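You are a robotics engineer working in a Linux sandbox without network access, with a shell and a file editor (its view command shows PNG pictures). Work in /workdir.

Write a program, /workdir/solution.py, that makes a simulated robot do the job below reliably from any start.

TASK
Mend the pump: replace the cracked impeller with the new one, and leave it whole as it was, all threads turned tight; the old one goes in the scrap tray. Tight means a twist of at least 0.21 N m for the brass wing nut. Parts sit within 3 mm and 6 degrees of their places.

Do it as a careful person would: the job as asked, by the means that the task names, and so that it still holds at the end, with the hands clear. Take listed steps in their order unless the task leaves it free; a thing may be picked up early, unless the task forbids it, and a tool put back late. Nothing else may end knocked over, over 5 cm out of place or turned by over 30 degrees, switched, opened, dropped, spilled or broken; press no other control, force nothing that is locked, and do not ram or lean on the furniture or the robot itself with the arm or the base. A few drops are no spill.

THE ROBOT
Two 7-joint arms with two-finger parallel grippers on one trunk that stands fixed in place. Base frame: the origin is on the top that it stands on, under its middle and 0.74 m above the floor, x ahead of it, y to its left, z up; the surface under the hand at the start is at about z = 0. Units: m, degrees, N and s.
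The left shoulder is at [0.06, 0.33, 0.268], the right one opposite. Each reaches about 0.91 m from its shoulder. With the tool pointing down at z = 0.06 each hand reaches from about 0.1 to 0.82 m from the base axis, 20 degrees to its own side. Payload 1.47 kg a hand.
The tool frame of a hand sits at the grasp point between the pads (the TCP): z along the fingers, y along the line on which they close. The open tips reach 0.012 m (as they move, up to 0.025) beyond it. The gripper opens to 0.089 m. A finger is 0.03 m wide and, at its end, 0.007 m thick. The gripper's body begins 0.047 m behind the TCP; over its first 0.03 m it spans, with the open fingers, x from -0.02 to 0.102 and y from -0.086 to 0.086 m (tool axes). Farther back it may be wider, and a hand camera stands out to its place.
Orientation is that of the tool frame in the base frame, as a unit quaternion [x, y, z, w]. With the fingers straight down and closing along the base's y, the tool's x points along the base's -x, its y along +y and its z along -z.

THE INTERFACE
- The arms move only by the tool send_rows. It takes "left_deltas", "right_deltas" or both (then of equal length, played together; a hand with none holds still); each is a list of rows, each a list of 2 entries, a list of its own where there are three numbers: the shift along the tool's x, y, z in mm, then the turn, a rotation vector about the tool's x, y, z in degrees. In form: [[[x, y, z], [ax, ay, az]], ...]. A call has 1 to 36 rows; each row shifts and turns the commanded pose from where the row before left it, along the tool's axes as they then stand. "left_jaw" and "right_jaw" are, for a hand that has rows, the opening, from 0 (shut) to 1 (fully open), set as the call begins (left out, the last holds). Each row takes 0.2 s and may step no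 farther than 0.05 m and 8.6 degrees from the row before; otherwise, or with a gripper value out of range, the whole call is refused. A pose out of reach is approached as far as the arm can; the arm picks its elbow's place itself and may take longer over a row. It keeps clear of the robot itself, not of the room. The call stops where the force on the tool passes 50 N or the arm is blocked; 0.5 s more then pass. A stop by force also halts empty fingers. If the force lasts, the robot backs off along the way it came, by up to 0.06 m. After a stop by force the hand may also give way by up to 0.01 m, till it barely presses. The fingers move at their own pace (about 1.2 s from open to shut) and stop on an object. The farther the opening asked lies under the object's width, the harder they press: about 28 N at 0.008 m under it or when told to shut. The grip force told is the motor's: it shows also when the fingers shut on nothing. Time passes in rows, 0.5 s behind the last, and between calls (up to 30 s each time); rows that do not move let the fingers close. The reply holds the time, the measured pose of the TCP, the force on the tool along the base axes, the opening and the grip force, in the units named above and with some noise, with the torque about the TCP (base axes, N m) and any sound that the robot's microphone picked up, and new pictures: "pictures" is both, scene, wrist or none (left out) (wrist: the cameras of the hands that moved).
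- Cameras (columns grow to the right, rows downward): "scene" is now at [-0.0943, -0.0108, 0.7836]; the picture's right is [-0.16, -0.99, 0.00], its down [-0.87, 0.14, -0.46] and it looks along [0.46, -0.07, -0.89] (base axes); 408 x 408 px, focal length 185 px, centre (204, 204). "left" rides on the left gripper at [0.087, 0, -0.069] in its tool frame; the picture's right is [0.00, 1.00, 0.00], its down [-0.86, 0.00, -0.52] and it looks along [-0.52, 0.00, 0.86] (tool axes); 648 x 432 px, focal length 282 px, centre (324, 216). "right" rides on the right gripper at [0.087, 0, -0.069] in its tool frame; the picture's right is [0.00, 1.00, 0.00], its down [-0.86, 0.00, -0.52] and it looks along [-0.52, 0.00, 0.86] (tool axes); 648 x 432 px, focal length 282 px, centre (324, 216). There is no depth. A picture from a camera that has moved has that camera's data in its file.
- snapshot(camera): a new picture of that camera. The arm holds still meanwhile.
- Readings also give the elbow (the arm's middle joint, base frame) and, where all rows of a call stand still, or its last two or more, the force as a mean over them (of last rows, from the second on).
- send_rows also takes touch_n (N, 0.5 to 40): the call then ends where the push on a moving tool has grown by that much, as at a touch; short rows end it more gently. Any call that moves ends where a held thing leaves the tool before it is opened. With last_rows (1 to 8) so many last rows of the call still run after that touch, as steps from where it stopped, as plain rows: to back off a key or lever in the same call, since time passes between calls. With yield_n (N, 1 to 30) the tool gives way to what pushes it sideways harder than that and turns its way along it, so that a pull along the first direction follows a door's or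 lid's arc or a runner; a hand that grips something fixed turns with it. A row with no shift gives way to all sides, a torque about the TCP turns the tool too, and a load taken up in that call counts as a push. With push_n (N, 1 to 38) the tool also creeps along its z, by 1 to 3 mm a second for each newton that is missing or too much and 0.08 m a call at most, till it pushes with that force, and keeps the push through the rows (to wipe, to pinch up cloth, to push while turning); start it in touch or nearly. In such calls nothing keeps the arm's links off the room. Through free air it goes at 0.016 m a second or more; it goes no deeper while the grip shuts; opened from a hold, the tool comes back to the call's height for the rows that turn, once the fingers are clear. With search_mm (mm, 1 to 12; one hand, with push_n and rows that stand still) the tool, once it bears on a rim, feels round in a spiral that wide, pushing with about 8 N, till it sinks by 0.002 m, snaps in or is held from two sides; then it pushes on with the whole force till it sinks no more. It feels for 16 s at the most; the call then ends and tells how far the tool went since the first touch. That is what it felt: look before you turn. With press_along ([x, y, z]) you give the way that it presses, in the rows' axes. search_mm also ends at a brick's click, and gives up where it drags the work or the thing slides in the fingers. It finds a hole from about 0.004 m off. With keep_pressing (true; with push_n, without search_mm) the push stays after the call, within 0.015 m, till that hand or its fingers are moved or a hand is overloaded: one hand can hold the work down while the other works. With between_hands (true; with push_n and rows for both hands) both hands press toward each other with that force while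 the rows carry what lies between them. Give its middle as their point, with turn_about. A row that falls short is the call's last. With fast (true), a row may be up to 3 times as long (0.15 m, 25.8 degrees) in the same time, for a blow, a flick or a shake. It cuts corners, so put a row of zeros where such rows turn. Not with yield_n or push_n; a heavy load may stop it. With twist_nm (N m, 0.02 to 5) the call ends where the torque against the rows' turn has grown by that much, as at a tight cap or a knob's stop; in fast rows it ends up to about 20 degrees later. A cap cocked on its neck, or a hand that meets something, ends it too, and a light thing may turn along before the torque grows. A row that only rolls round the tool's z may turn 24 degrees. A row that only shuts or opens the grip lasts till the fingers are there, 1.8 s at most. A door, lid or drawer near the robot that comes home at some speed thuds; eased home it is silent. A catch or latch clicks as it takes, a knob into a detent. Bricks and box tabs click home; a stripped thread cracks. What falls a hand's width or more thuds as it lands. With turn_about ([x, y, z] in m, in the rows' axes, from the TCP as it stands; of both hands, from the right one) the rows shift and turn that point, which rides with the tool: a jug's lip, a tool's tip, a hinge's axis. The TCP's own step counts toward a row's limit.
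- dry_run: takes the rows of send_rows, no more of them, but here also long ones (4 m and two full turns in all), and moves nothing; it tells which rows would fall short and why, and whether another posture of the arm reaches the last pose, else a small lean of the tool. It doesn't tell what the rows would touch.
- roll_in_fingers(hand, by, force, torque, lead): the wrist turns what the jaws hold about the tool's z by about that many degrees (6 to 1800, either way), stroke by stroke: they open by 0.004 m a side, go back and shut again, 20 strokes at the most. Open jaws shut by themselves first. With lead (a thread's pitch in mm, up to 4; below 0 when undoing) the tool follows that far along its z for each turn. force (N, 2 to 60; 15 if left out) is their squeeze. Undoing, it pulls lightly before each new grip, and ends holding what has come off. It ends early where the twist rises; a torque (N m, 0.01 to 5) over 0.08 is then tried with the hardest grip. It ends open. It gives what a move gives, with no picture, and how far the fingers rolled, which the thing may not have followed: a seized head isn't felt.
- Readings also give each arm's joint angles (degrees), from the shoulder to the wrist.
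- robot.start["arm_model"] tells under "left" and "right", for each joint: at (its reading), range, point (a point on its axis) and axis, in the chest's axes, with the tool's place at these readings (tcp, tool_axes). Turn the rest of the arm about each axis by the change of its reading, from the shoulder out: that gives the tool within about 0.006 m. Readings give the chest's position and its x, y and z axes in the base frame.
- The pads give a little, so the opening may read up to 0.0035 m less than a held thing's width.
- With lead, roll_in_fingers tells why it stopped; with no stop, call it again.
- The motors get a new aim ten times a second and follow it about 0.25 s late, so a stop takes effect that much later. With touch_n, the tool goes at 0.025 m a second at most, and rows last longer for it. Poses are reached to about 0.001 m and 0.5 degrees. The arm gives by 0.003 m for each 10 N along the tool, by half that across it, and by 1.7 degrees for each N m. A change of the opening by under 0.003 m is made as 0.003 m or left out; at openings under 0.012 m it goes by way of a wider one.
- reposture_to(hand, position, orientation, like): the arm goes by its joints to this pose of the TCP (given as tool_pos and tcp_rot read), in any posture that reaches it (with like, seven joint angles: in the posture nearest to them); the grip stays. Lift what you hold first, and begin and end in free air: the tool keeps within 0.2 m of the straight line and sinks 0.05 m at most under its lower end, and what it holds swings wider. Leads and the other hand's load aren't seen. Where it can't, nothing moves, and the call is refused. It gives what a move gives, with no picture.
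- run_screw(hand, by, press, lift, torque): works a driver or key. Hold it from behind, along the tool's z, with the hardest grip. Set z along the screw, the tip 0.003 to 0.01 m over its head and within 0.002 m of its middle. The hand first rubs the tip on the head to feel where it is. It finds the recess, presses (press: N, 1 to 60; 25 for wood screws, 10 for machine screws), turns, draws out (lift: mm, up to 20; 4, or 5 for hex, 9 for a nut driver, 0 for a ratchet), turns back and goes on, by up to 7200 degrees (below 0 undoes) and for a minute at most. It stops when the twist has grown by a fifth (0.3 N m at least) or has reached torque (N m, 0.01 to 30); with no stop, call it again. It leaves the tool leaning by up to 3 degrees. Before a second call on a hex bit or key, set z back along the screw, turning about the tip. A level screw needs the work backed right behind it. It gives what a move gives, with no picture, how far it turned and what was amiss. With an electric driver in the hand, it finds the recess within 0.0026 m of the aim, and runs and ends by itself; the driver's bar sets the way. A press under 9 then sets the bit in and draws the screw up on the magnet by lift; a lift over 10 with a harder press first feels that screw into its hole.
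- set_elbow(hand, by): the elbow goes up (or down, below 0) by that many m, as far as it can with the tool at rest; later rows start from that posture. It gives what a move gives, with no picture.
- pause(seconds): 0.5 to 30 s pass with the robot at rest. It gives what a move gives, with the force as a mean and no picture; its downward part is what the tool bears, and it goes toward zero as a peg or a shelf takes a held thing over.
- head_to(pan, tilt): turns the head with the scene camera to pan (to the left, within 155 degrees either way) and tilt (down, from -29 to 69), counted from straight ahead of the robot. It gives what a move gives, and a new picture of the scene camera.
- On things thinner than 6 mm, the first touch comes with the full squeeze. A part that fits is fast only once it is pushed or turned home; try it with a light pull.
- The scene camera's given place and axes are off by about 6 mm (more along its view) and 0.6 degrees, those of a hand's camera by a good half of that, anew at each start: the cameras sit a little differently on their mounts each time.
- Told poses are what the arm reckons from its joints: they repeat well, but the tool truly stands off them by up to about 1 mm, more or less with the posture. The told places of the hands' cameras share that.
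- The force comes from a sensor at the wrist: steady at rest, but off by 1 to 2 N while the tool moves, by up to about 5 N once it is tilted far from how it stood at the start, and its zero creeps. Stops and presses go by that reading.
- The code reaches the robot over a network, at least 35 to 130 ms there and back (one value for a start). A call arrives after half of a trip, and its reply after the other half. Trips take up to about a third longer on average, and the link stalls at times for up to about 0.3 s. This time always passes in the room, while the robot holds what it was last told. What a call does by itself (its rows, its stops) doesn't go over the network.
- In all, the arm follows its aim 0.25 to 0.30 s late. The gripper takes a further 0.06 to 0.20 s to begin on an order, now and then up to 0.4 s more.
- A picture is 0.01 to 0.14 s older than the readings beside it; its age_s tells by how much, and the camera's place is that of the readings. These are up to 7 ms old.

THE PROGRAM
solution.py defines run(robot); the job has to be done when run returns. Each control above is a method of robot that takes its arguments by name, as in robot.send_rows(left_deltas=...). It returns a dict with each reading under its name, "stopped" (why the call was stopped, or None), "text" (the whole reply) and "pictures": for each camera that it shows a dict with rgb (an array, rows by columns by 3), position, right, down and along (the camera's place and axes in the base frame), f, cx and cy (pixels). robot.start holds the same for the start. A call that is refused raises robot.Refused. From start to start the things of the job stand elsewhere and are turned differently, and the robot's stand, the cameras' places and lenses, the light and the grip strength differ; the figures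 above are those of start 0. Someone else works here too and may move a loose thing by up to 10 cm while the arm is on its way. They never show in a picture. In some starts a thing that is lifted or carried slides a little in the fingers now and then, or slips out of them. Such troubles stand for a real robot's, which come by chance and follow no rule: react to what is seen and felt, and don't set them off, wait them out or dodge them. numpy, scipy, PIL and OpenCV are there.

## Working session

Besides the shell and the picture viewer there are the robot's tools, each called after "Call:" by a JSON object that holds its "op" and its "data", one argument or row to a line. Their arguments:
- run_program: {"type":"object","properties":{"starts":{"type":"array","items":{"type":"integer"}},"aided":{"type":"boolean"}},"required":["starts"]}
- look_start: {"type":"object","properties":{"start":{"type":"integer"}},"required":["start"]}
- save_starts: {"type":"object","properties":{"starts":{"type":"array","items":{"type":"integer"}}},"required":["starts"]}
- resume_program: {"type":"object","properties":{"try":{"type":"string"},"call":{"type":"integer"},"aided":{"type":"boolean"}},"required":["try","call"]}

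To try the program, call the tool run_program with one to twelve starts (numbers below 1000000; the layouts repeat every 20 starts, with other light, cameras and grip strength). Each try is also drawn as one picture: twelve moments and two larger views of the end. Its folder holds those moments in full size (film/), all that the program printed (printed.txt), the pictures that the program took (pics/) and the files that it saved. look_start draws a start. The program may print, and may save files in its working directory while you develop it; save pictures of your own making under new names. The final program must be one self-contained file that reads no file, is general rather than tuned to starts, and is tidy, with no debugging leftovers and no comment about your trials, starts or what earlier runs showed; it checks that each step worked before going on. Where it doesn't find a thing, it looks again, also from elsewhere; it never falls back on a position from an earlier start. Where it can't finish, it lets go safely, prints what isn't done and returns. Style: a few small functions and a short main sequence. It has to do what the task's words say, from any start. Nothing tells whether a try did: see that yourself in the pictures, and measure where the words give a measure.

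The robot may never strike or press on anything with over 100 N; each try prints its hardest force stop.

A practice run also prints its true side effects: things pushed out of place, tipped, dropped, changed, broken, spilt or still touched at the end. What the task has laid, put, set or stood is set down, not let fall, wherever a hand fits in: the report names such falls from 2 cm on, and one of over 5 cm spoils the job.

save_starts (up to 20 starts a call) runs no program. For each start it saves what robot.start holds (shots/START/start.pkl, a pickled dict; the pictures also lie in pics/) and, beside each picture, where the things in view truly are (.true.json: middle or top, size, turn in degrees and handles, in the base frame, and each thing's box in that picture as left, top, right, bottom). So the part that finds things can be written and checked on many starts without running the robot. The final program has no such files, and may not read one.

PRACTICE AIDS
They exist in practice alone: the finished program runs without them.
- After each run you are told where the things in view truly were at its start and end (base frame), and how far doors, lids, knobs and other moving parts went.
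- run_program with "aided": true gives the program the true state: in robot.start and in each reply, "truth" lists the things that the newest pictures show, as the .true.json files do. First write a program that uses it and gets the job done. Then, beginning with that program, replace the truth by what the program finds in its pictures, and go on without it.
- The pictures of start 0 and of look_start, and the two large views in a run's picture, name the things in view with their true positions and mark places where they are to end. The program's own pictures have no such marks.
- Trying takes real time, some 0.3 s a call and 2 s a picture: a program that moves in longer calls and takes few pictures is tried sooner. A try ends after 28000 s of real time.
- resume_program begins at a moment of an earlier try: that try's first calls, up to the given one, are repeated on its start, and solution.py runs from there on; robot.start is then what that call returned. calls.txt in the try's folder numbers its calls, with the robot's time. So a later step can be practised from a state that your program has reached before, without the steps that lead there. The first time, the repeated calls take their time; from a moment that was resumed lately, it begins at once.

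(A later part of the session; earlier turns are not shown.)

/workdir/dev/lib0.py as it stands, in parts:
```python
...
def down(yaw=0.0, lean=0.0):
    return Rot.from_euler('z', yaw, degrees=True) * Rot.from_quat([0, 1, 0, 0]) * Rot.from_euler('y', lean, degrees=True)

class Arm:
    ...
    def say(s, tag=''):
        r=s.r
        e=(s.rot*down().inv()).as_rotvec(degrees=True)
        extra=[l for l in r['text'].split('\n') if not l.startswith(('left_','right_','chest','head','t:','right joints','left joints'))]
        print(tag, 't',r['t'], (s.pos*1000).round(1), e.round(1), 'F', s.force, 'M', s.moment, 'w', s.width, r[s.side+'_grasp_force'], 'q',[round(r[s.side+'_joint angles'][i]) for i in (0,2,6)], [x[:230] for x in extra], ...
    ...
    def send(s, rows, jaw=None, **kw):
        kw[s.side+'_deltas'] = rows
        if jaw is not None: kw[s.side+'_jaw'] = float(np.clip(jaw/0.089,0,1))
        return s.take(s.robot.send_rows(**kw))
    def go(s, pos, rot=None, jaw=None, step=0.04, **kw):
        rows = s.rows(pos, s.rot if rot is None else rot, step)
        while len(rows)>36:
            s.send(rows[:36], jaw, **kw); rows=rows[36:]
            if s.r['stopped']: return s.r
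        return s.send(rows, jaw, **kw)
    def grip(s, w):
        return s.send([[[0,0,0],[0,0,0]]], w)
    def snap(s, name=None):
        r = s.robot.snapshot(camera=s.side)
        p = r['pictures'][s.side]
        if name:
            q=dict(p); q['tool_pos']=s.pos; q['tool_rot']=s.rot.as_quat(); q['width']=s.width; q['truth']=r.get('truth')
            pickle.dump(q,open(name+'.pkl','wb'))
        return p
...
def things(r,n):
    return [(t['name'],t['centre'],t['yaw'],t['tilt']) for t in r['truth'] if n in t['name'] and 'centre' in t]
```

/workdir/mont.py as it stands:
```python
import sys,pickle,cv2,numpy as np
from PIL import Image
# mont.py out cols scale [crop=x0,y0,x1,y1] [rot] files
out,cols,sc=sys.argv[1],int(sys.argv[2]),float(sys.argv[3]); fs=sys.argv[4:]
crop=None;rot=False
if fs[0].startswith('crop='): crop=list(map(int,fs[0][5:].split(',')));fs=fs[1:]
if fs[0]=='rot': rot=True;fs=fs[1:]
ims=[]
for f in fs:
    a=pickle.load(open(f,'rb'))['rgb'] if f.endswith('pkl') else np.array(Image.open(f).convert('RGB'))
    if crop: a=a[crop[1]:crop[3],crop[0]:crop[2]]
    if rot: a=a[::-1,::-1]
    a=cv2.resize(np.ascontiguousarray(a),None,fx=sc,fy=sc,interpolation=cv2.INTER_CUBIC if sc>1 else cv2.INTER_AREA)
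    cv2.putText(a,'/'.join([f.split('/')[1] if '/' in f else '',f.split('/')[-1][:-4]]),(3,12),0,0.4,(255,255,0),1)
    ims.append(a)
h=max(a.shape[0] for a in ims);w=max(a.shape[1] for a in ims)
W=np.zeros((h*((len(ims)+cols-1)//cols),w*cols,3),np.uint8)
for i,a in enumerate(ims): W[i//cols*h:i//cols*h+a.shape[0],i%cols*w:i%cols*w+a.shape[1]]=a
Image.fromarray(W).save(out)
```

View /workdir/a.png

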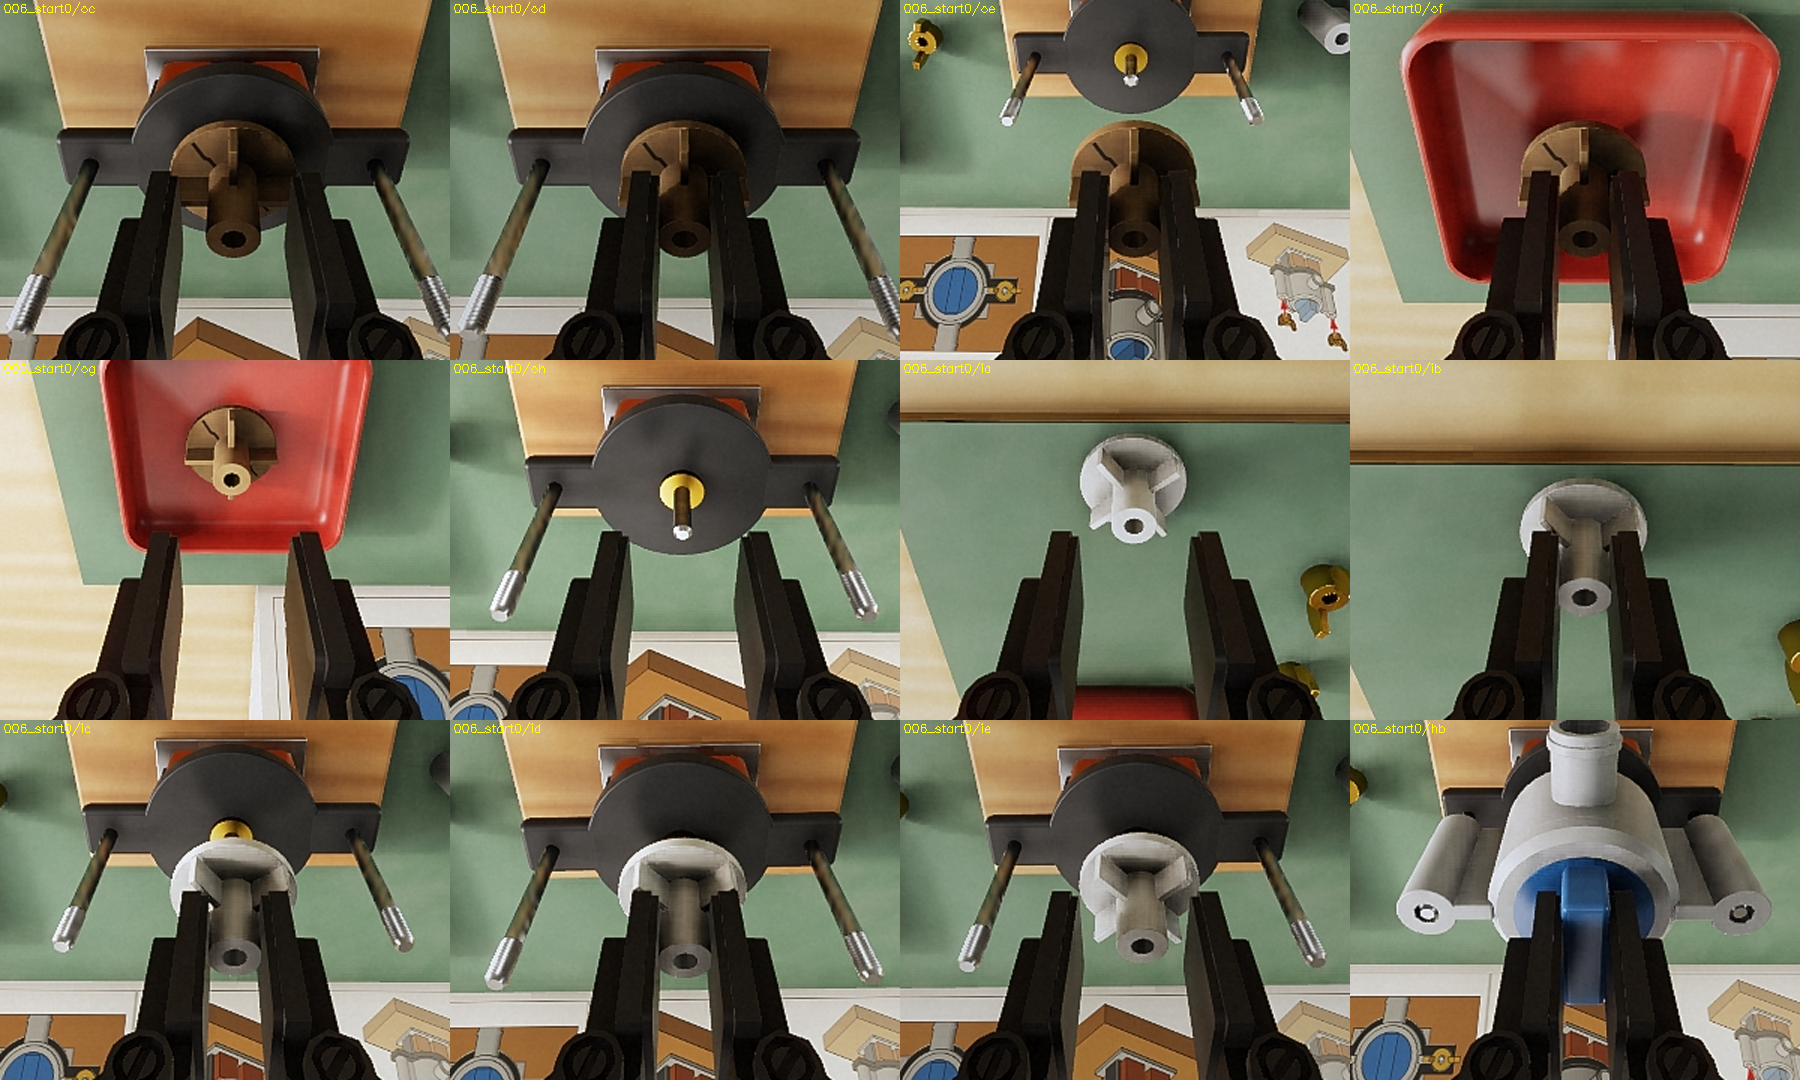

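```bash
cd /workdir; awk '$2>440 && $2<463' runs/006_start0/calls.txt; cat > dev/e6.py <<'E'
def nut_on(R,p,N,tag,tq):
    R.go([p[0],p[1],0.2],down(-15),0.04); R.go([p[0],p[1],0.06],down(-15)); R.go([p[0],p[1],0.038],down(-15),step=0.01); R.grip(0); R.say('grip')
    R.go([p[0],p[1],0.2]); R.go([N[0],N[1],0.2],down()); R.go([N[0],N[1],0.168],down()); R.say(); R.snap(tag+'a')
    R.send([[[0,0,1],[0,0,0]]]*15,touch_n=3,pictures='wrist'); R.say('touch'); print(things(R.r,'nut'))
    R.send([[[0,0,1.5],[0,0,0]],Z,Z]); R.say('press')
    for k in range(16):
        R.send([[[0,0,1/16],[0,0,22.5]]]*8+[Z,Z],twist_nm=0.15); R.say('turn')
        if R.r['stopped']: break
        if k<2:
            R.send([[[0,0,-3],[0,0,0]],Z,Z],pictures='wrist'); R.say('pull'); print(things(R.r,'nut'))
            R.send([[[0,0,3],[0,0,0]],Z,Z])
        R.grip(0.042); R.send([[[0,0,0],[0,0,-22.5]]]*8); R.grip(0)
    R.send([Z,Z,Z],pictures='wrist'); R.say('rest'); print(things(R.r,'nut')); R.snap(tag+'b')
    for i in range(tq):
        R.send([[[0,0,0],[0,0,2.5]]]*2+[Z]*3); print(i,R.moment,R.force,R.width,R.r['stopped'],[l for l in R.r['text'].split('\n') if 'sound' in l or 'crack' in l])
    R.send([Z,Z,Z],pictures='wrist'); print(things(R.r,'nut')); R.snap(tag+'c')
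    R.grip(0.042); R.go([N[0],N[1],0.2])
def run(robot):
    R=Arm(robot,'right')
    for i in range(8):
        R.send([[[0,0,1],[0,0,0]]]*4+[Z]*2); R.say('push')
        if R.force[2]>25: break
    R.grip(0.03); R.go([0.295,0.08,0.15]); R.snap('ie'); R.go([0.295,0.08,0.2],pictures='wrist');print(things(R.r,'impel'))
    R.go([0.294,0.24,0.2],down()); R.go([0.294,0.24,0.11],down()); R.go([0.2945,0.24,0.084],down(),step=0.01); R.grip(0); R.say('grip')
    R.go([0.295,0.24,0.235]); R.go([0.295,0.08,0.235]); R.go([0.295,0.08,0.212],down()); R.say(); R.snap('ha')
    R.send([[[0,0,2],[0,0,0]]]*36,touch_n=6,pictures='wrist'); R.say('touch'); print(things(R.r,'hous')); R.snap('hb')
    R.grip(0.04); R.go([0.295,0.08,0.2])
    nut_on(R,[0.241,-0.049],[0.295,0.033],'n1',24)
E
cat dev/lib0.py dev/e6.py > solution.py
```

```text
304 440.3 s send_rows
305 441.3 s send_rows
306 441.3 s snapshot
307 443.9 s send_rows
308 461.0 s send_rows
309 461.1 s snapshot
310 462.7 s send_rows
```

Call:
{"op": "resume_program", "data": {
  "try": "006_start0",
  "call": 307,
  "aided": true
}}

```text
start 0: the program ran to its end; ended at 624 s after 103 calls; force stops 0; side effects: none; picture: runs/007_start0/film.png
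truly, at the start (base frame, m): new impeller middle [0.189, -0.133, 0.023], turned 38.0 degrees; pump housing middle [0.295, 0.08, 0.106], turned -90.0 degrees; brass wing nut middle [0.295, 0.127, 0.129], turned -90.0 degrees; brass wing nut middle [0.295, 0.033, 0.129], turned -90.0 degrees; scrap tray top [0.37, -0.145, 0.013], turned -90.0 degrees; scrap tray middle [0.37, -0.145, 0.02], turned -90.0 degrees; drain pump leaflet middle [0.565, 0.08, 0.133], turned -90.0 degrees; pump motor middle [0.295, 0.08, 0.071], turned -90.0 degrees; green work board middle [0.315, 0.08, 0.005], turned -90.0 degrees
truly, at the end (base frame, m): pump housing middle [0.295, 0.079, 0.108], turned -90.0 degrees; brass wing nut middle [0.31, -0.049, 0.02], turned -15.0 degrees; brass wing nut middle [0.295, 0.033, 0.13], turned -38.0 degrees; cracked impeller middle [0.371, -0.146, 0.027], turned -90.0 degrees; scrap tray top [0.37, -0.145, 0.013], turned -90.0 degrees; pump motor middle [0.295, 0.08, 0.071], turned -90.0 degrees; green work board middle [0.315, 0.08, 0.005], turned -90.0 degrees; scrap tray middle [0.37, -0.145, 0.02], turned -90.0 degrees; drain pump leaflet middle [0.565, 0.08, 0.133], turned -90.0 degrees; yellow t-shirt middle [0.274, 0.614, 0.032], its own corners (two of the hem, then the upper outer ends) [[0.185, 0.606, 0.002], [0.259, 0.619, 0.001], [0.318, 0.516, 0.001], [0.215, 0.69, 0.001]], the middle of its top edge [0.361, 0.591, 0.002], 22% lying open
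 []
turn t 535.9 [295.1  32.7 149.3] [   0.5   -0.2 -179.9] F [ 2.7  0.6 -0.2] M [-0.12  0.01  0.05] w 0.0164 28.0 q [24, 33, 57] []
turn t 545.5 [294.8  32.5 149. ] [   0.2   -0.2 -179.7] F [-0.3 -1.   2.5] M [-0.06  0.04  0.05] w 0.0164 28.0 q [25, 32, 56] []
turn t 555.0 [294.6  32.4 147.8] [   0.4    0.2 -179.8] F [-0.2 -0.1 -0.2] M [0.04 0.02 0.03] w 0.0164 27.8 q [26, 31, 56] []
turn t 564.6 [294.8  32.6 146.9] [   0.4   -0.2 -179.5] F [ 0.4 -0.2 -0.2] M [-0.05  0.05  0.04] w 0.0168 27.6 q [27, 30, 56] []
turn t 573.1 [294.9  32.6 146.2] [   0.4   -0.2 -179.5] F [ 0.2 -0.5 -0.1] M [-0.01  0.05  0.  ] w 0.0168 27.8 q [27, 30, 56] []
turn t 581.0 [294.7  33.  146.1] [   0.1    0.1 -116.2] F [ 0.3 -0.2  0.1] M [0.   0.09 0.01] w 0.0168 28.5 q [28, 29, -7] ['stopped in row 6 (right hand): the torque grew by the amount asked; the commanded pose is now the measured one']
rest t 582.2 [294.7  33.  146. ] [   0.3    0.3 -116.1] F [ 0.2 -0.3  0.1] M [0.01 0.1  0.03] w 0.0164 28.4 q [28, 29, -7] []
[('brass wing nut', [0.31, -0.049, 0.02], -15.0, 0), ('brass wing nut', [0.295, 0.033, 0.131], 82.0, 0)]
0 [-0.02  0.06  0.03] [ 0.2 -0.1 -0.1] 0.0164 None []
1 [-0.01  0.07  0.02] [0.1 0.  0. ] 0.0164 None []
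2 [-0.03  0.02  0.03] [ 0.1  0.  -0.2] 0.0164 None []
3 [-0.02  0.02  0.02] [0. 0. 0.] 0.0164 None []
4 [-0.05  0.03  0.02] [ 0.   0.1 -0.1] 0.0164 None []
5 [-0.03  0.02  0.05] [0. 0. 0.] 0.0164 None []
6 [-0.03  0.02  0.04] [ 0.   0.1 -0.2] 0.0164 None []
7 [-0.01  0.04  0.03] [ 0.2 -0.1 -0.1] 0.0164 None []
8 [-0.01  0.05  0.03] [ 0.2 -0.1 -0.2] 0.0164 None []
9 [-0.04  0.02  0.05] [ 0.   0.  -0.2] 0.0164 None []
10 [-0.01  0.02  0.05] [ 0.  -0.2 -0.3] 0.0164 None []
11 [-0.02  0.04  0.04] [ 0.1 -0.2 -0.2] 0.0164 None []
12 [-0.03  0.02  0.04] [ 0.1 -0.1  0. ] 0.0164 None []
13 [-0.02  0.04  0.03] [ 0.2 -0.2  0. ] 0.0164 None []
14 [-0.02  0.02  0.05] [ 0.  -0.3  0. ] 0.0164 None []
15 [0.   0.03 0.04] [ 0.1 -0.3 -0.1] 0.0164 None []
16 [-0.01  0.03  0.01] [-0.1 -0.2 -0.2] 0.0164 None []
17 [-0.01  0.02  0.03] [ 0.  -0.1 -0.3] 0.0164 None []
18 [0.01 0.04 0.06] [ 0.  -0.4  0.1] 0.0164 None []
19 [0.01 0.06 0.07] [ 0.  -0.7  0.1] 0.0164 None []
20 [0.03 0.02 0.08] [-1.  -3.1  0.9] 0.0164 None []
21 [0.02 0.01 0.07] [-0.8 -2.9  0.8] 0.0164 None []
22 [-0.02  0.02  0.13] [-0.7 -2.8  0.8] 0.0164 None []
23 [-0.04  0.06  0.05] [-0.6 -2.7  0.9] 0.0164 None []
[('brass wing nut', [0.31, -0.049, 0.02], -15.0, 0), ('brass wing nut', [0.295, 0.033, 0.13], -38.0, 0)]
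```

```bash
cd /workdir; D=$(ls -d runs/*|tail -1); echo $D; head -n -26 $D/printed.txt | sed 's/ q \[[^]]*\]//' | cut -c1-300; tail -2 $D/calls.txt; python3 mont.py a.png 5 1.5 crop=204,150,444,390 $D/ie.pkl $D/hb.pkl $D/n1?.pkl
```

```text
runs/007_start0
push t 445.6 [295.7  80.2 141.8] [-0.2  0.5  0. ] F [-1.5 -2.8  7.9] M [-0.12  0.12  0.03] w 0.0148 28.0 []
push t 447.4 [295.8  80.4 141.3] [-0.1  0.1  0. ] F [-1.7 -4.2 13.9] M [-0.2   0.11  0.02] w 0.0148 27.7 []
push t 449.2 [296.8  80.9 139.7] [-0.1  0.   0. ] F [-1.5 -5.4 17.6] M [-0.23  0.13  0.03] w 0.0148 28.4 []
push t 451.0 [296.8  80.8 136. ] [-0.2 -0.1  0. ] F [-0.9 -6.  18.2] M [-0.25  0.15  0.04] w 0.0148 28.5 []
push t 452.8 [296.8  80.9 133.9] [-0.2 -0.2  0. ] F [-2.7 -8.7 23.8] M [-0.36  0.1   0.04] w 0.0148 28.0 []
push t 454.6 [296.6  80.9 130.9] [-0.2 -0.2  0. ] F [ -3.9 -11.1  27.5] M [-0.41  0.09  0.03] w 0.0148 27.9 []
[('new impeller', [0.296, 0.081, 0.104], 42.0, 4), ('cracked impeller', [0.371, -0.146, 0.027], -90.0, 0)]
grip t 465.5 [293.9 239.8  83.2] [-0.1 -0.5  0. ] F [ 0.   0.2 -0.2] M [0.01 0.03 0.03] w 0.012 27.6 []
 t 469.2 [294.2  81.  212.2] [-0.1 -0.2  0.1] F [ 0.  -0.2 -1.1] M [0.01 0.02 0.02] w 0.012 28.2 []
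touch t 476.1 [294.9  80.8 156. ] [ 0.  -0.2  0.1] F [-0.3  0.   0.1] M [-0.02  0.02  0.03] w 0.012 27.9 ["stopped in row 31 (right hand): the force on the tool changed by as much as was asked; the commanded pose now lies on the row's line, as far along as the tool got"]
[('pump housing', [0.295, 0.081, 0.113], -90.0, 0)]
grip t 484.0 [240.5 -49.4  38.5] [  0.2  -0.2 -15.1] F [ 0.1  0.  -0.2] M [-0.02  0.04  0.02] w 0.0168 28.0 []
 t 487.9 [293.9  32.5 167.9] [ 0.2 -0.2  0.3] F [-0.3  0.  -0.4] M [-0.02  0.    0.02] w 0.0168 27.5 []
touch t 491.4 [294.2  32.6 154.5] [ 0.1 -0.2  0.3] F [0.  0.3 0.1] M [0.01 0.06 0.05] w 0.0168 27.7 ["stopped in row 15 (right hand): the force on the tool changed by as much as was asked; the commanded pose now lies on the row's line, as far along as the tool got"]
[('brass wing nut', [0.311, -0.049, 0.02], -15.0, 0), ('brass wing nut', [0.295, 0.033, 0.135], 0.0, 0)]
press t 492.6 [294.2  32.6 154.5] [ 0.1 -0.2  0.3] F [-0.7 -1.   2.4] M [-0.01  0.07  0.05] w 0.0168 28.1 []
turn t 495.6 [295.6  32.6 154.1] [   0.5   -0.2 -180. ] F [1.4 1.2 3.4] M [-0.09  0.04  0.04] w 0.0168 27.6 []
pull t 496.8 [295.6  32.6 154.1] [   0.5   -0.2 -180. ] F [ 2.8  2.  -2.4] M [-0.04 -0.05  0.  ] w 0.0168 27.7 []
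[('brass wing nut', [0.311, -0.049, 0.02], -15.0, 0), ('brass wing nut', [0.295, 0.033, 0.135], -179.0, 0)]
turn t 506.7 [295.1  32.6 151.8] [ -0.5   0.2 179.9] F [ 2.8  0.6 -0.2] M [-0.1  -0.01  0.06] w 0.0168 27.8 []
pull t 507.9 [294.9  32.5 151.8] [ -0.5   0.4 179.9] F [ 4.6  3.4 -6.7] M [-0.08 -0.11  0.  ] w 0.0168 28.1 []
[('brass wing nut', [0.311, -0.049, 0.02], -15.0, 0), ('brass wing nut', [0.295, 0.033, 0.135], 2.0, 0)]
turn t 518.0 [294.7  32.5 150.8] [   0.2   -0.2 -179.7] F [-0.1  0.1  0. ] M [-0.02  0.02  0.01] w 0.0164 28.3 []
turn t 526.8 [294.7  32.4 149.9] [   0.4    0.4 -179.7] F [ 0.  -0.2  0. ] M [0.02 0.05 0.06] w 0.0164 27.9 []
turn t 535.9 [295.1  32.7 149.3] [   0.5   -0.2 -179.9] F [ 2.7  0.6 -0.2] M [-0.12  0.01  0.05] w 0.0164 28.0 []
turn t 545.5 [294.8  32.5 149. ] [   0.2   -0.2 -179.7] F [-0.3 -1.   2.5] M [-0.06  0.04  0.05] w 0.0164 28.0 []
turn t 555.0 [294.6  32.4 147.8] [   0.4    0.2 -179.8] F [-0.2 -0.1 -0.2] M [0.04 0.02 0.03] w 0.0164 27.8 []
turn t 564.6 [294.8  32.6 146.9] [   0.4   -0.2 -179.5] F [ 0.4 -0.2 -0.2] M [-0.05  0.05  0.04] w 0.0168 27.6 []
turn t 573.1 [294.9  32.6 146.2] [   0.4   -0.2 -179.5] F [ 0.2 -0.5 -0.1] M [-0.01  0.05  0.  ] w 0.0168 27.8 []
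turn t 581.0 [294.7  33.  146.1] [   0.1    0.1 -116.2] F [ 0.3 -0.2  0.1] M [0.   0.09 0.01] w 0.0168 28.5 ['stopped in row 6 (right hand): the torque grew by the amount asked; the commanded pose is now the measured one']
rest t 582.2 [294.7  33.  146. ] [   0.3    0.3 -116.1] F [ 0.2 -0.3  0.1] M [0.01 0.1  0.03] w 0.0164 28.4 []
409 623.3 s send_rows
410 624.3 s send_rows
```

View /workdir/a.png

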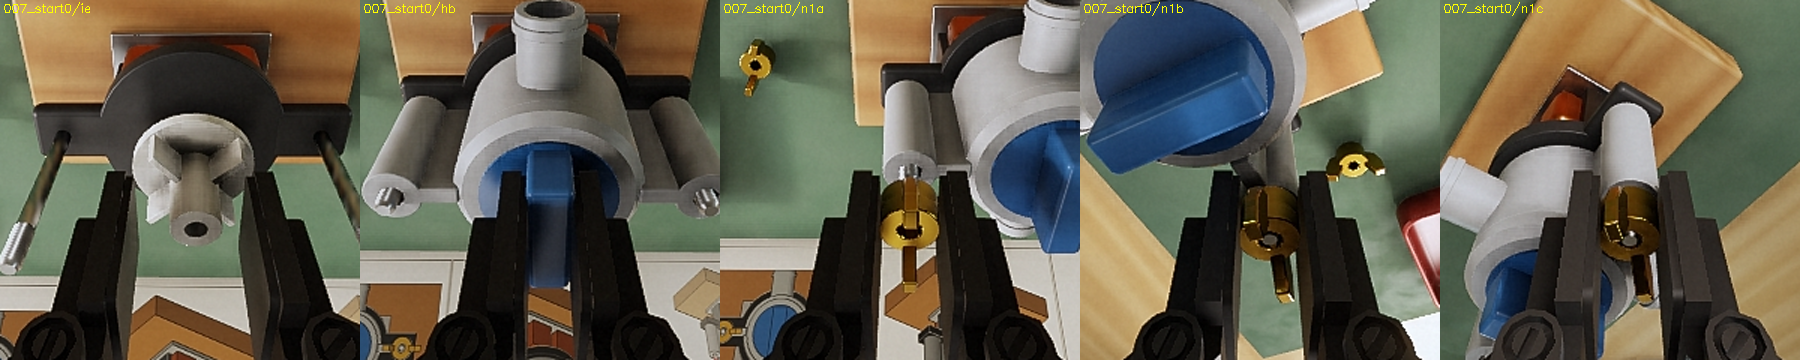

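```bash
cd /workdir; cat > dev/vis0.py <<'E'
import cv2
import numpy as np
from scipy.spatial import ConvexHull
from scipy.spatial.transform import Rotation as Rot

def pose(at=(0, 0, 0), yaw=0.0, turn=(0, 0, 0)):
    T = np.eye(4)
    T[:3, :3] = (Rot.from_euler("z", yaw, degrees=True) * Rot.from_rotvec(turn, degrees=True)).as_matrix()
    T[:3, 3] = at
    return T
inv=np.linalg.inv
def carry(T, points):
    return np.asarray(points) @ T[:3, :3].T + T[:3, 3]

def drum(*rings, y=0.0):
    a = np.radians(np.arange(0, 360, 15))
    return np.vstack([np.c_[r * np.cos(a), y + r * np.sin(a), np.full(a.size, z)] for r, z in rings])

def block(xs, ys, zs):
    return np.array([(x, y, z) for x in xs for y in ys for z in zs], float)

class Shape:
    def __init__(self, *pieces):
        self.pieces, self.planes, samples = pieces, [], []
        for piece in pieces:
            hull = ConvexHull(piece)
            normals = hull.equations[:, :3]
            self.planes.append(np.unique(hull.equations.round(5), axis=0))
            for (i, k), j in np.ndenumerate(hull.neighbors):
                if i < j and normals[i] @ normals[j] < 0.999:
                    a, b = piece[np.delete(hull.simplices[i], k)]
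                    length = np.linalg.norm(b - a)
                    count = round(length / 1.5)
                    samples += [(a + (b - a) * (n + 0.5) / count, (b - a) / length, normals[i], normals[j]) for n in range(count)]
        self.samples = np.array(samples)

    def hides(self, points, eye):
        hidden = np.zeros(len(points), bool)
        for planes in self.planes:
            height = points @ planes[:, :3].T + planes[:, 3] + 0.02
            slope = (eye - points) @ planes[:, :3].T + 1e-9
            cross = -height / slope
            hidden |= np.where(slope < 0, cross, 0).max(1) < np.where(slope > 0, cross, 1).min(1)
        return hidden

    def edges(self, eye):
        point, along, one, other = self.samples.transpose(1, 0, 2)
        front, front2 = (((eye - point) * n).sum(1) > 0 for n in (one, other))
        keep = (front != front2) | (front & ((one * other).sum(1) < 0.8))
        keep[keep] = ~self.hides(point[keep], eye)
        return point[keep], along[keep]

def tip_depth(width):
    return np.sqrt(55**2-(35.5-(89-width)/2)**2)-30
def fingers(width):
    half, tip = width / 2, tip_depth(width)
    return Shape(*[block((-17, 17), (s * (half - 0.7), s * (half + thick)), (tip - 80, tip + end)) for s in (-1, 1) for thick, end in ((9, 1), (16, -19), (40, -40))])

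class View:
    def __init__(self, picture, tool, width):
        self.rgb = picture["rgb"].astype(np.float32)
        self.tone = cv2.GaussianBlur(np.sqrt(self.rgb + 8), (0, 0), 0.7)
        self.f, self.centre = picture["f"], np.array([picture["cx"], picture["cy"]]) - 0.5
        self.told = pose(np.array(picture["position"]) * 1000)
        self.told[:3, :3] = np.c_[picture["right"], picture["down"], picture["along"]]
        self.camera = self.told
        self.tool, self.fingers = tool, fingers(width)
    def pixels(self, local):
        return self.f * local[..., :2] / local[..., 2:] + self.centre
    def matches(self, shape, T, reach):
        """T: shape in the camera frame"""
        points, along = shape.edges(inv(T)[:3, 3])
        in_tool = inv(self.tool) @ self.camera
        local = carry(T, points)
        uv = self.pixels(local)
        way = self.pixels(carry(T, points + 0.1 * along)) - uv
        across = np.c_[-way[:, 1], way[:, 0]] / (np.linalg.norm(way, axis=1, keepdims=True) + 1e-9)
        keep = ~self.fingers.hides(carry(in_tool, local), in_tool[:3, 3]) & (np.abs(uv - self.centre) < self.centre - reach).all(1)
        points, uv, across = points[keep], uv[keep], across[keep]
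        steps = np.arange(-reach - 0.5, reach + 0.6, 0.25)
        probe = (uv[:, None] + steps[:, None] * across[:, None]).astype(np.float32)
        line = cv2.remap(self.tone, probe, None, cv2.INTER_CUBIC)
        slope = np.linalg.norm(line[:, 4:] - line[:, :-4], axis=2)
        peaks = slope[:, 1:-1] * (slope[:, 1:-1] >= np.maximum(slope[:, :-2], slope[:, 2:]))
        steps = steps[3:-3]
        best = (np.sqrt(peaks) * np.exp(-(steps / reach) ** 2)).argmax(1)
        strength = np.clip(peaks[np.arange(len(best)), best] / 0.8 - 0.2, 0, 1)
        return points, uv + steps[best, None] * across, across, strength

def fit(items, spread, reaches=(8, 6, 4, 3, 2, 2)):
    """items: (view, shape, fn(q)->T in camera)"""
    q = np.zeros(len(spread))
    for reach in reaches:
        found = [view.matches(shape, place(q), reach) for view, shape, place in items]
        def misses(q):
            return np.concatenate([((view.pixels(carry(place(q), p)) - uv) * n).sum(1) for (view, _, place), (p, uv, n, _) in zip(items, found)])
        strength = np.concatenate([m[3] for m in found])
        miss = misses(q)
        J = np.array([(misses(q + 0.01 * e) - miss) / 0.01 for e in np.eye(len(q))]).T
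        step = np.zeros(len(q))
        for _ in range(6):
            w = strength / (1 + ((miss + J @ step) / (reach / 4)) ** 2)
            step = -np.linalg.solve(J.T * w @ J + np.diag(np.array(spread) ** -2.0), J.T * w @ miss + q / np.array(spread) ** 2)
        q = q + step
    return q, np.mean(strength * (np.abs(misses(q)) < 0.8))
E
cat > dev/geo.py <<'E'
import sys,pickle,glob; sys.path.insert(0,'/workdir/dev')
from vis0 import *
from PIL import Image
np.set_printoptions(suppress=True,precision=2,linewidth=150)
def load(f):
    p=pickle.load(open(f,'rb')); T=pose(p['tool_pos']*1000); T[:3,:3]=Rot.from_quat(p['tool_rot']).as_matrix()
    return View(p,T,p['width']*1000)
def overlay(v,items,s=4,size=None):
    pts=[]
    for sh,T in items:
        C=inv(v.camera)@T; p,uv,n,w=v.matches(sh,C,2); pts.append(v.pixels(carry(C,p)))
    pts=np.vstack(pts); lo=np.maximum(pts.min(0)-8,0).astype(int); hi=(pts.max(0)+8).astype(int)
    if size: s=size/max(hi-lo)
    a=cv2.resize(v.rgb[lo[1]:hi[1],lo[0]:hi[0]],None,fx=s,fy=s,interpolation=cv2.INTER_CUBIC).clip(0,255).astype(np.uint8)
    for u in ((pts-lo+0.5)*s-0.5): cv2.circle(a,tuple(int(x) for x in u.round()),1,(255,0,255),-1)
    return a
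def mont(ims,cols,out):
    h=max(a.shape[0] for a in ims);w=max(a.shape[1] for a in ims)
    W=np.zeros((h*((len(ims)+cols-1)//cols),w*cols,3),np.uint8)
    for i,a in enumerate(ims): W[i//cols*h:i//cols*h+a.shape[0],i%cols*w:i%cols*w+a.shape[1]]=a
    Image.fromarray(W).save(out)
D=dict(br=27,bz=42,cr=24.5,cz=45,dr=20,dz=46.5,bl=19,bw=6,bh=62,er=9,ez=44,hr=3.6,pr=10,pz=20,pl=50,wz=44,ww=2.5,
       nr=8.5,nh=12,nb=3.2,wt=1.75,w0=2,w1=11,w2=12,w3=7,ir=20,ih=3,ur=7.5,ub=3.3,vr=19.5,vh=15,vt=1.2,basez=18,plr=32,plt=6,aw=11,al=58)
def housing(d):
    g=type('o',(),d)
    return Shape(drum((g.br,0),(g.br,g.bz),(g.cr,g.cz)),drum((g.dr,g.cz-3),(g.dr,g.dz)),block((-g.bl,g.bl),(-g.bw,g.bw),(g.cz,g.bh)),
      *[drum((g.er,0),(g.er,g.ez),y=y) for y in(-47,47)],*[drum((g.hr,20),(g.hr,g.ez+.05),y=y) for y in(-47,47)],
      drum((g.pr,-g.pl),(g.pr,g.pl))[:,[2,0,1]]+[0,0,g.pz],block((-g.ww,g.ww),(-40,40),(0,g.wz-.1)))
def nut(d):
    g=type('o',(),d)
    wing=[(g.w3,g.w0),(16,g.w1),(16,21),(g.w2,21),(g.w3,g.nh)]
    return Shape(drum((g.nr,0),(g.nr,g.nh)),drum((g.nb,-.05),(g.nb,g.nh+.05)),*[np.array([(s*r,y,z) for r,z in wing for y in(-g.wt,g.wt)]) for s in(-1,1)])
def impeller(d):
    g=type('o',(),d)
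    return Shape(drum((g.ir,0),(g.ir,g.ih)),drum((g.ur,1),(g.ur,28)),drum((g.ub,-.05),(g.ub,28.05)),block((-g.vr,g.vr),(-g.vt,g.vt),(1,g.vh)),block((-g.vt,g.vt),(-g.vr,g.vr),(1,g.vh)))
def motor(d):
    g=type('o',(),d)
    return Shape(block((-50,50),(-75,75),(0,g.basez)),drum((g.plr,66-g.plt),(g.plr,66)),block((-g.aw,g.aw),(-g.al,g.al),(66-g.plt,65.9)),*[drum((3,66),(3,123),y=y) for y in(-47,47)],drum((7.5,65),(7.5,69)),drum((3,66),(3,92)))
if __name__=='__main__':
    vs=[load(f'runs/002_start0/p{i}.pkl') for i in (1,2,3,4,6,7)]+[load('runs/004_start0/n2a.pkl')]+[load(f'runs/005_start0/{n}.pkl') for n in('ha','hb')]
    H=housing(D)
    items=[(v,H,lambda q,v=v: inv(v.told@pose(q[3:6],0,q[6:9]))@pose([295+q[0],80+q[1],75],q[2])) for v in vs]
    q,s=fit(items,[10,10,5,3,3,3,.4,.4,.4],(10,8,6,4,3,2,2,2)); print(q,s)
    for v in vs: v.camera=v.told@pose(q[3:6],0,q[6:9])
    P=pose([295+q[0],80+q[1],75],q[2])
    mont([overlay(v,[(H,P)]+[(nut(D),P@pose([0,y,44],90)) for y in(-47,47)],size=800) for v in (vs[2],vs[3],vs[5],vs[8])],2,'a.png')
E
time python3 dev/geo.py
```

```text
[ 0.62 -0.16  0.24 -2.02  0.25 -3.08  0.73 -0.01 -0.22] 0.30483067
real	0m2.562s
user	0m2.069s
sys	0m0.161s
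```

View /workdir/a.png

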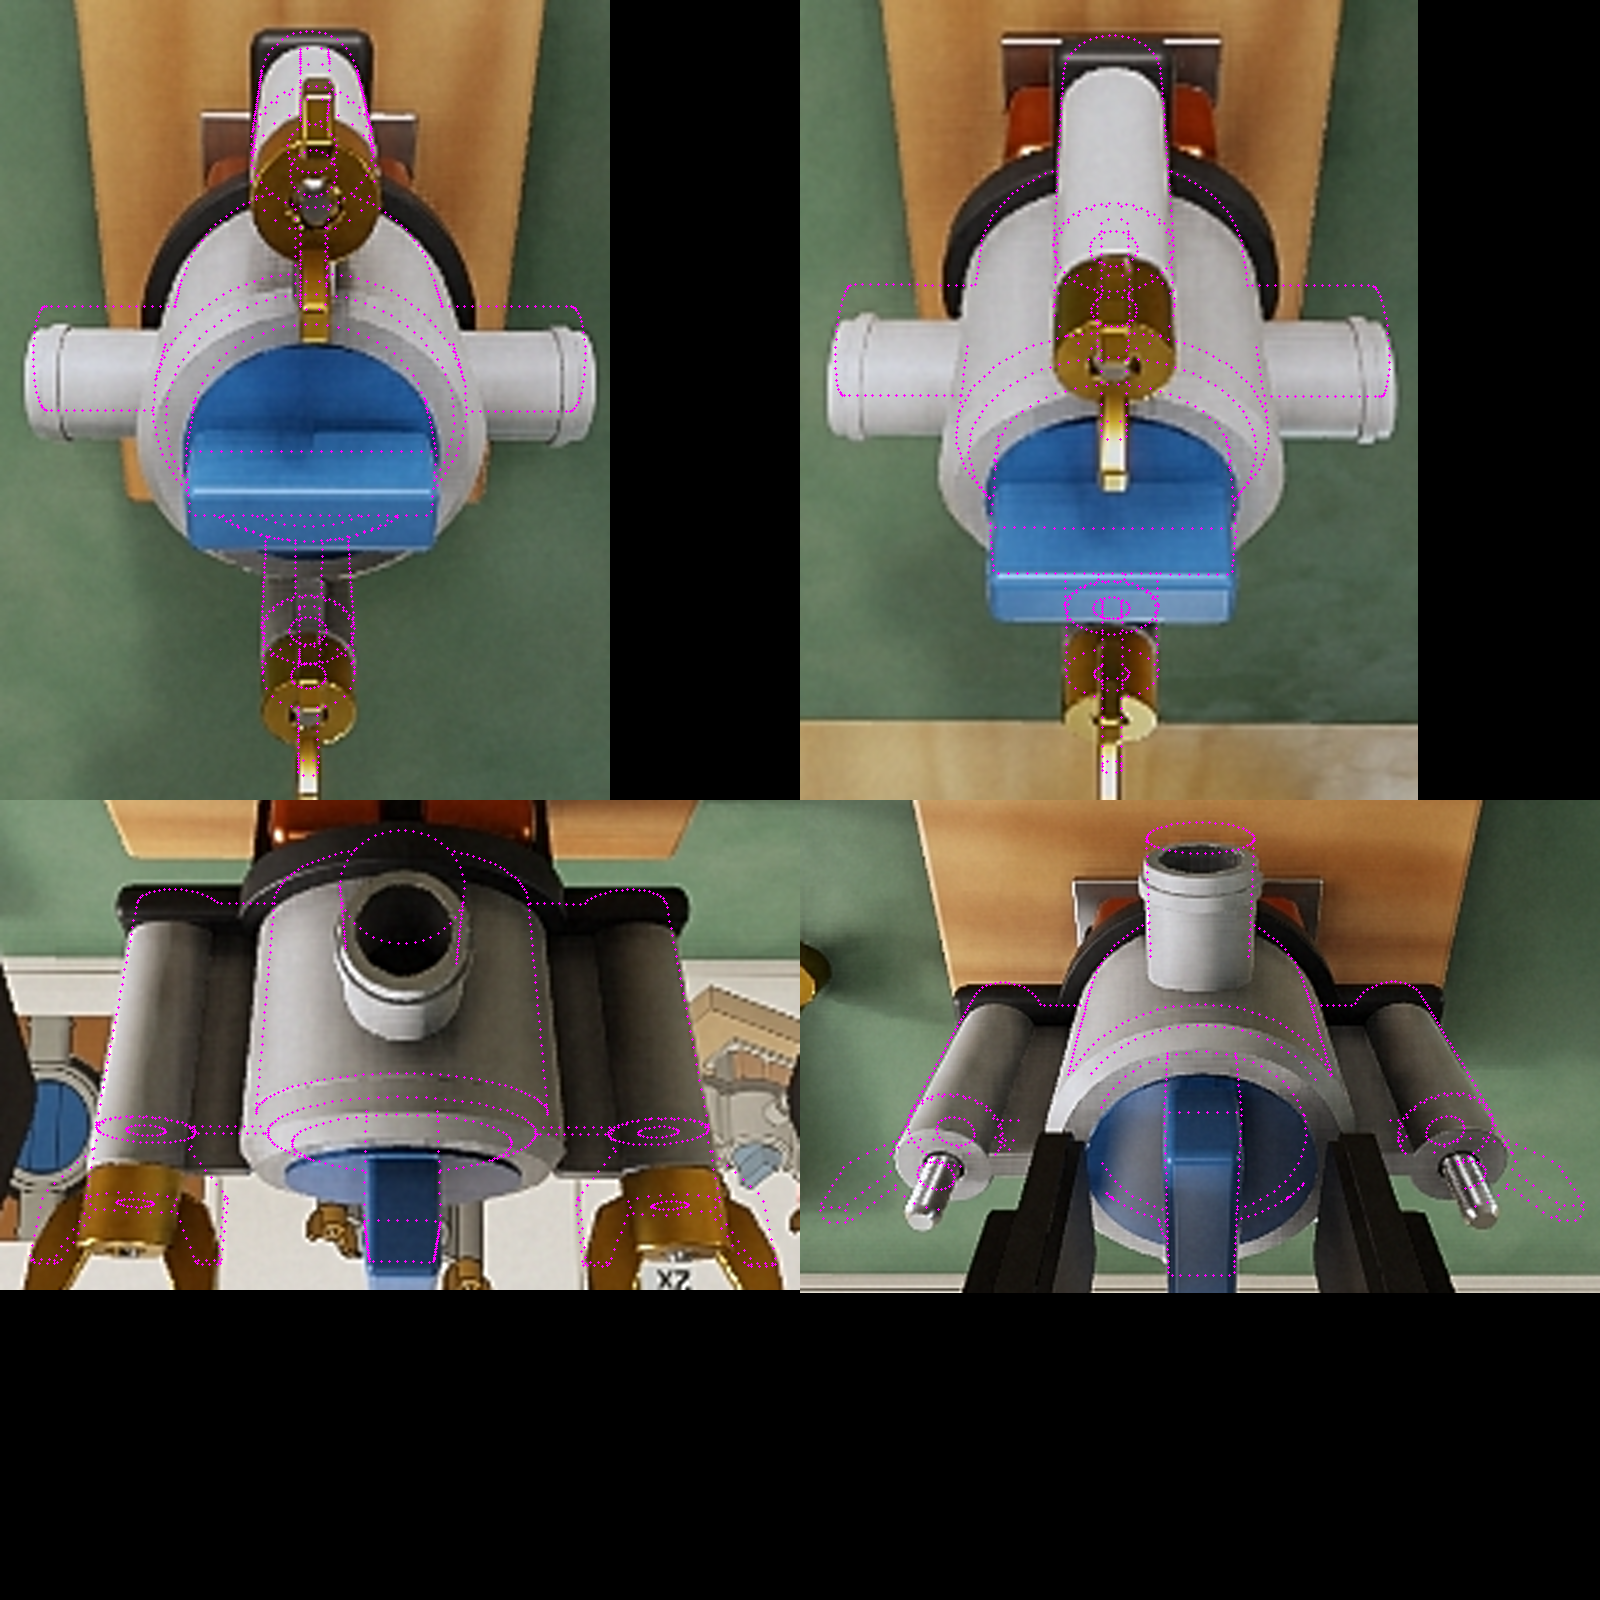

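```bash
cd /workdir; cat > dev/geo2.py <<'E'
from geo import *
from scipy.optimize import least_squares
def bluebox(v):
    r,g,b=cv2.split(cv2.GaussianBlur(v.rgb,(0,0),0.7))
    m=((b-r)/(b+r+20)>0.12)&(b>g)
    n,l,st,c=cv2.connectedComponentsWithStats(m.astype(np.uint8))
    u=v.pixels(carry(inv(v.told),[295,80,130.]))
    i=min([i for i in range(1,n) if st[i,4]>300],key=lambda i:np.linalg.norm(c[i]-u))
    x,y,w,h,_=st[i]; return np.array([x,y,x+w,y+h])-0.5
A=[load(f'runs/002_start0/p{i}.pkl') for i in (1,2,3,4,6,7)]; B=[load(f'runs/005_start0/{n}.pkl') for n in('ha','hb')]
C=[load(f'runs/006_start0/{n}.pkl') for n in('oh',)]; O=[load(f'runs/005_start0/{n}.pkl') for n in('oa','ob')]+[load('runs/006_start0/oc.pkl')]
I=[load(f'runs/002_start0/i{i}.pkl') for i in (1,2)]+[load('runs/006_start0/ia.pkl')]
vs=A+B
cap=np.vstack(housing(D).pieces[1:3]); cap=cap[cap[:,2]>44]
bx=[bluebox(v) for v in vs]
sp=np.array([10,10,5,3,3,3,.4,.4,.4])
def res(q):
    o=[]
    for v,b in zip(vs,bx):
        u=v.pixels(carry(inv(v.told@pose(q[3:6],0,q[6:9]))@pose([295+q[0],80+q[1],75],q[2]),cap)); o.append(np.r_[u.min(0),u.max(0)]-b)
    return np.r_[np.concatenate(o),q/sp]
r=least_squares(res,np.zeros(9),loss='soft_l1'); q0=r.x; print(q0,r.fun[:-9].reshape(-1,4))
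D.update(br=28,cr=25,pz=20.5,er=8.8)
def asm(d): 
    return Shape(*housing(d).pieces,*[carry(pose([0,y,44],90),p) for y in(-47,47) for p in nut(d).pieces],*[p-[0,0,66] for p in motor(d).pieces[:3]])
def asm2(d): return Shape(*housing(d).pieces,*[p-[0,0,66] for p in motor(d).pieces[:5]])
def asm3(d): return Shape(*[p-[0,0,66] for p in motor(d).pieces])
def asm4(d): return Shape(*[p+[0,0,3] for p in impeller(d).pieces],*[p-[0,0,66] for p in motor(d).pieces[:5]])
def score(v,sh,T):
    C=inv(v.camera)@T; p,uv,n,w=v.matches(sh,C,2); e=((v.pixels(carry(C,p))-uv)*n).sum(1)
    return (w*np.exp(-(e/0.8)**2)-0.4).sum()
PI=pose([189,-133,9],38)
for it in range(3):
    groups=[(A,asm),(B,asm2),(C,asm3),(O,asm4)]
    items=[(v,sh,lambda q,v=v: inv(v.told@pose((q+q0)[3:6],0,(q+q0)[6:9]))@pose([295+(q+q0)[0],80+(q+q0)[1],75+q[9]],(q+q0)[2])) for g,f in groups for sh in [f(D)] for v in g]
    q,s=fit(items,list(sp)+[0.01],(4,3,2,2)); q0=q0+q[:9]; print(q0,s, fit(items,list(sp)+[3],(2,2))[0])
    for v in A+B+C+O+I: v.camera=v.told@pose(q0[3:6],0,q0[6:9])
    P=pose([295+q0[0],80+q0[1],75],q0[2])
    sh=impeller(D); q,s=fit([(v,sh,lambda q,v=v:inv(v.camera)@PI@pose([q[0],q[1],0],q[2])) for v in I],[5,5,5],(4,3,2,2)); PI=PI@pose([q[0],q[1],0],q[2]); print(PI[:3,3],s)
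    for k in D:
        if k in('ir','ih','ur','ub','vr','vh','vt'): gs=[(I,impeller,PI),(O,asm4,P)]
        elif k in('basez','plr','plt','aw','al'): gs=[(A[1:5],asm,P),(C,asm3,P)]
        elif k in('nr','nh','nb','wt','w0','w1','w2','w3'): gs=[(A,nut,P@pose([0,y,44],90)) for y in(-47,47)]
        else: gs=[(A[1:]+B,housing,P)]
        ds=np.array([-6,-4,-2,-1,0,1,2,4,6])*(0.5,0.25,0.1)[it]
        ds=ds[np.abs(ds)<0.4*D[k]]
        sc=[]
        for dd in ds:
            d=dict(D); d[k]+=dd
            sc.append(sum(score(v,sh,T) for g,f,T in gs for sh in [f(d)] for v in g))
        D[k]=round(float(D[k]+ds[np.argmax(sc)]),2)
    print(D)
pickle.dump((D,q0),open('dev/geo.pkl','wb'))
S=asm(D)
mont([overlay(v,[(S,P)],size=750) for v in (A[3],A[5])]+[overlay(I[0],[(impeller(D),PI)],size=500),overlay(A[5],[(nut(D),P@pose([0,47,44],90))],size=500)],2,'a.png')
E
time python3 dev/geo2.py
```

```text
[ 1.   -0.09 -5.84 -2.18 -4.86  4.5   0.12  0.02 -0.29] [[ 1.59  0.39 -0.98 -1.16]
 [-0.59  0.6  -1.04 -0.62]
 [-1.38  0.36  1.06 -1.65]
 [-0.8   1.65  0.53 -0.07]
 [ 1.45 -3.62 -0.75 -0.44]
 [-0.18 -0.53 20.57  0.25]
 [ 1.64  0.23 -0.92 -0.23]
 [ 5.07  0.58 -1.44  1.3 ]]Traceback (most recent call last):
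  File "/workdir/dev/geo2.py", line 36, in <module>
    q,s=fit(items,list(sp)+[0.01],(4,3,2,2)); q0=q0+q[:9]; print(q0,s, fit(items,list(sp)+[3],(2,2))[0])
        ~~~^^^^^^^^^^^^^^^^^^^^^^^^^^^^^^^^^
  File "/workdir/dev/vis0.py", line 94, in fit
    found = [view.matches(shape, place(q), reach) for view, shape, place in items]
                                 ~~~~~^^^
  File "/workdir/dev/geo2.py", line 35, in <lambda>
    items=[(v,sh,lambda q,v=v: inv(v.told@pose((q+q0)[3:6],0,(q+q0)[6:9]))@pose([295+(q+q0)[0],80+(q+q0)[1],75+q[9]],(q+q0)[2])) for g,f in groups for sh in [f(D)] for v in g]
                                                ~^~~
ValueError: operands could not be broadcast together with shapes (10,) (9,) 

real	0m2.090s
user	0m1.437s
sys	0m0.306s
```

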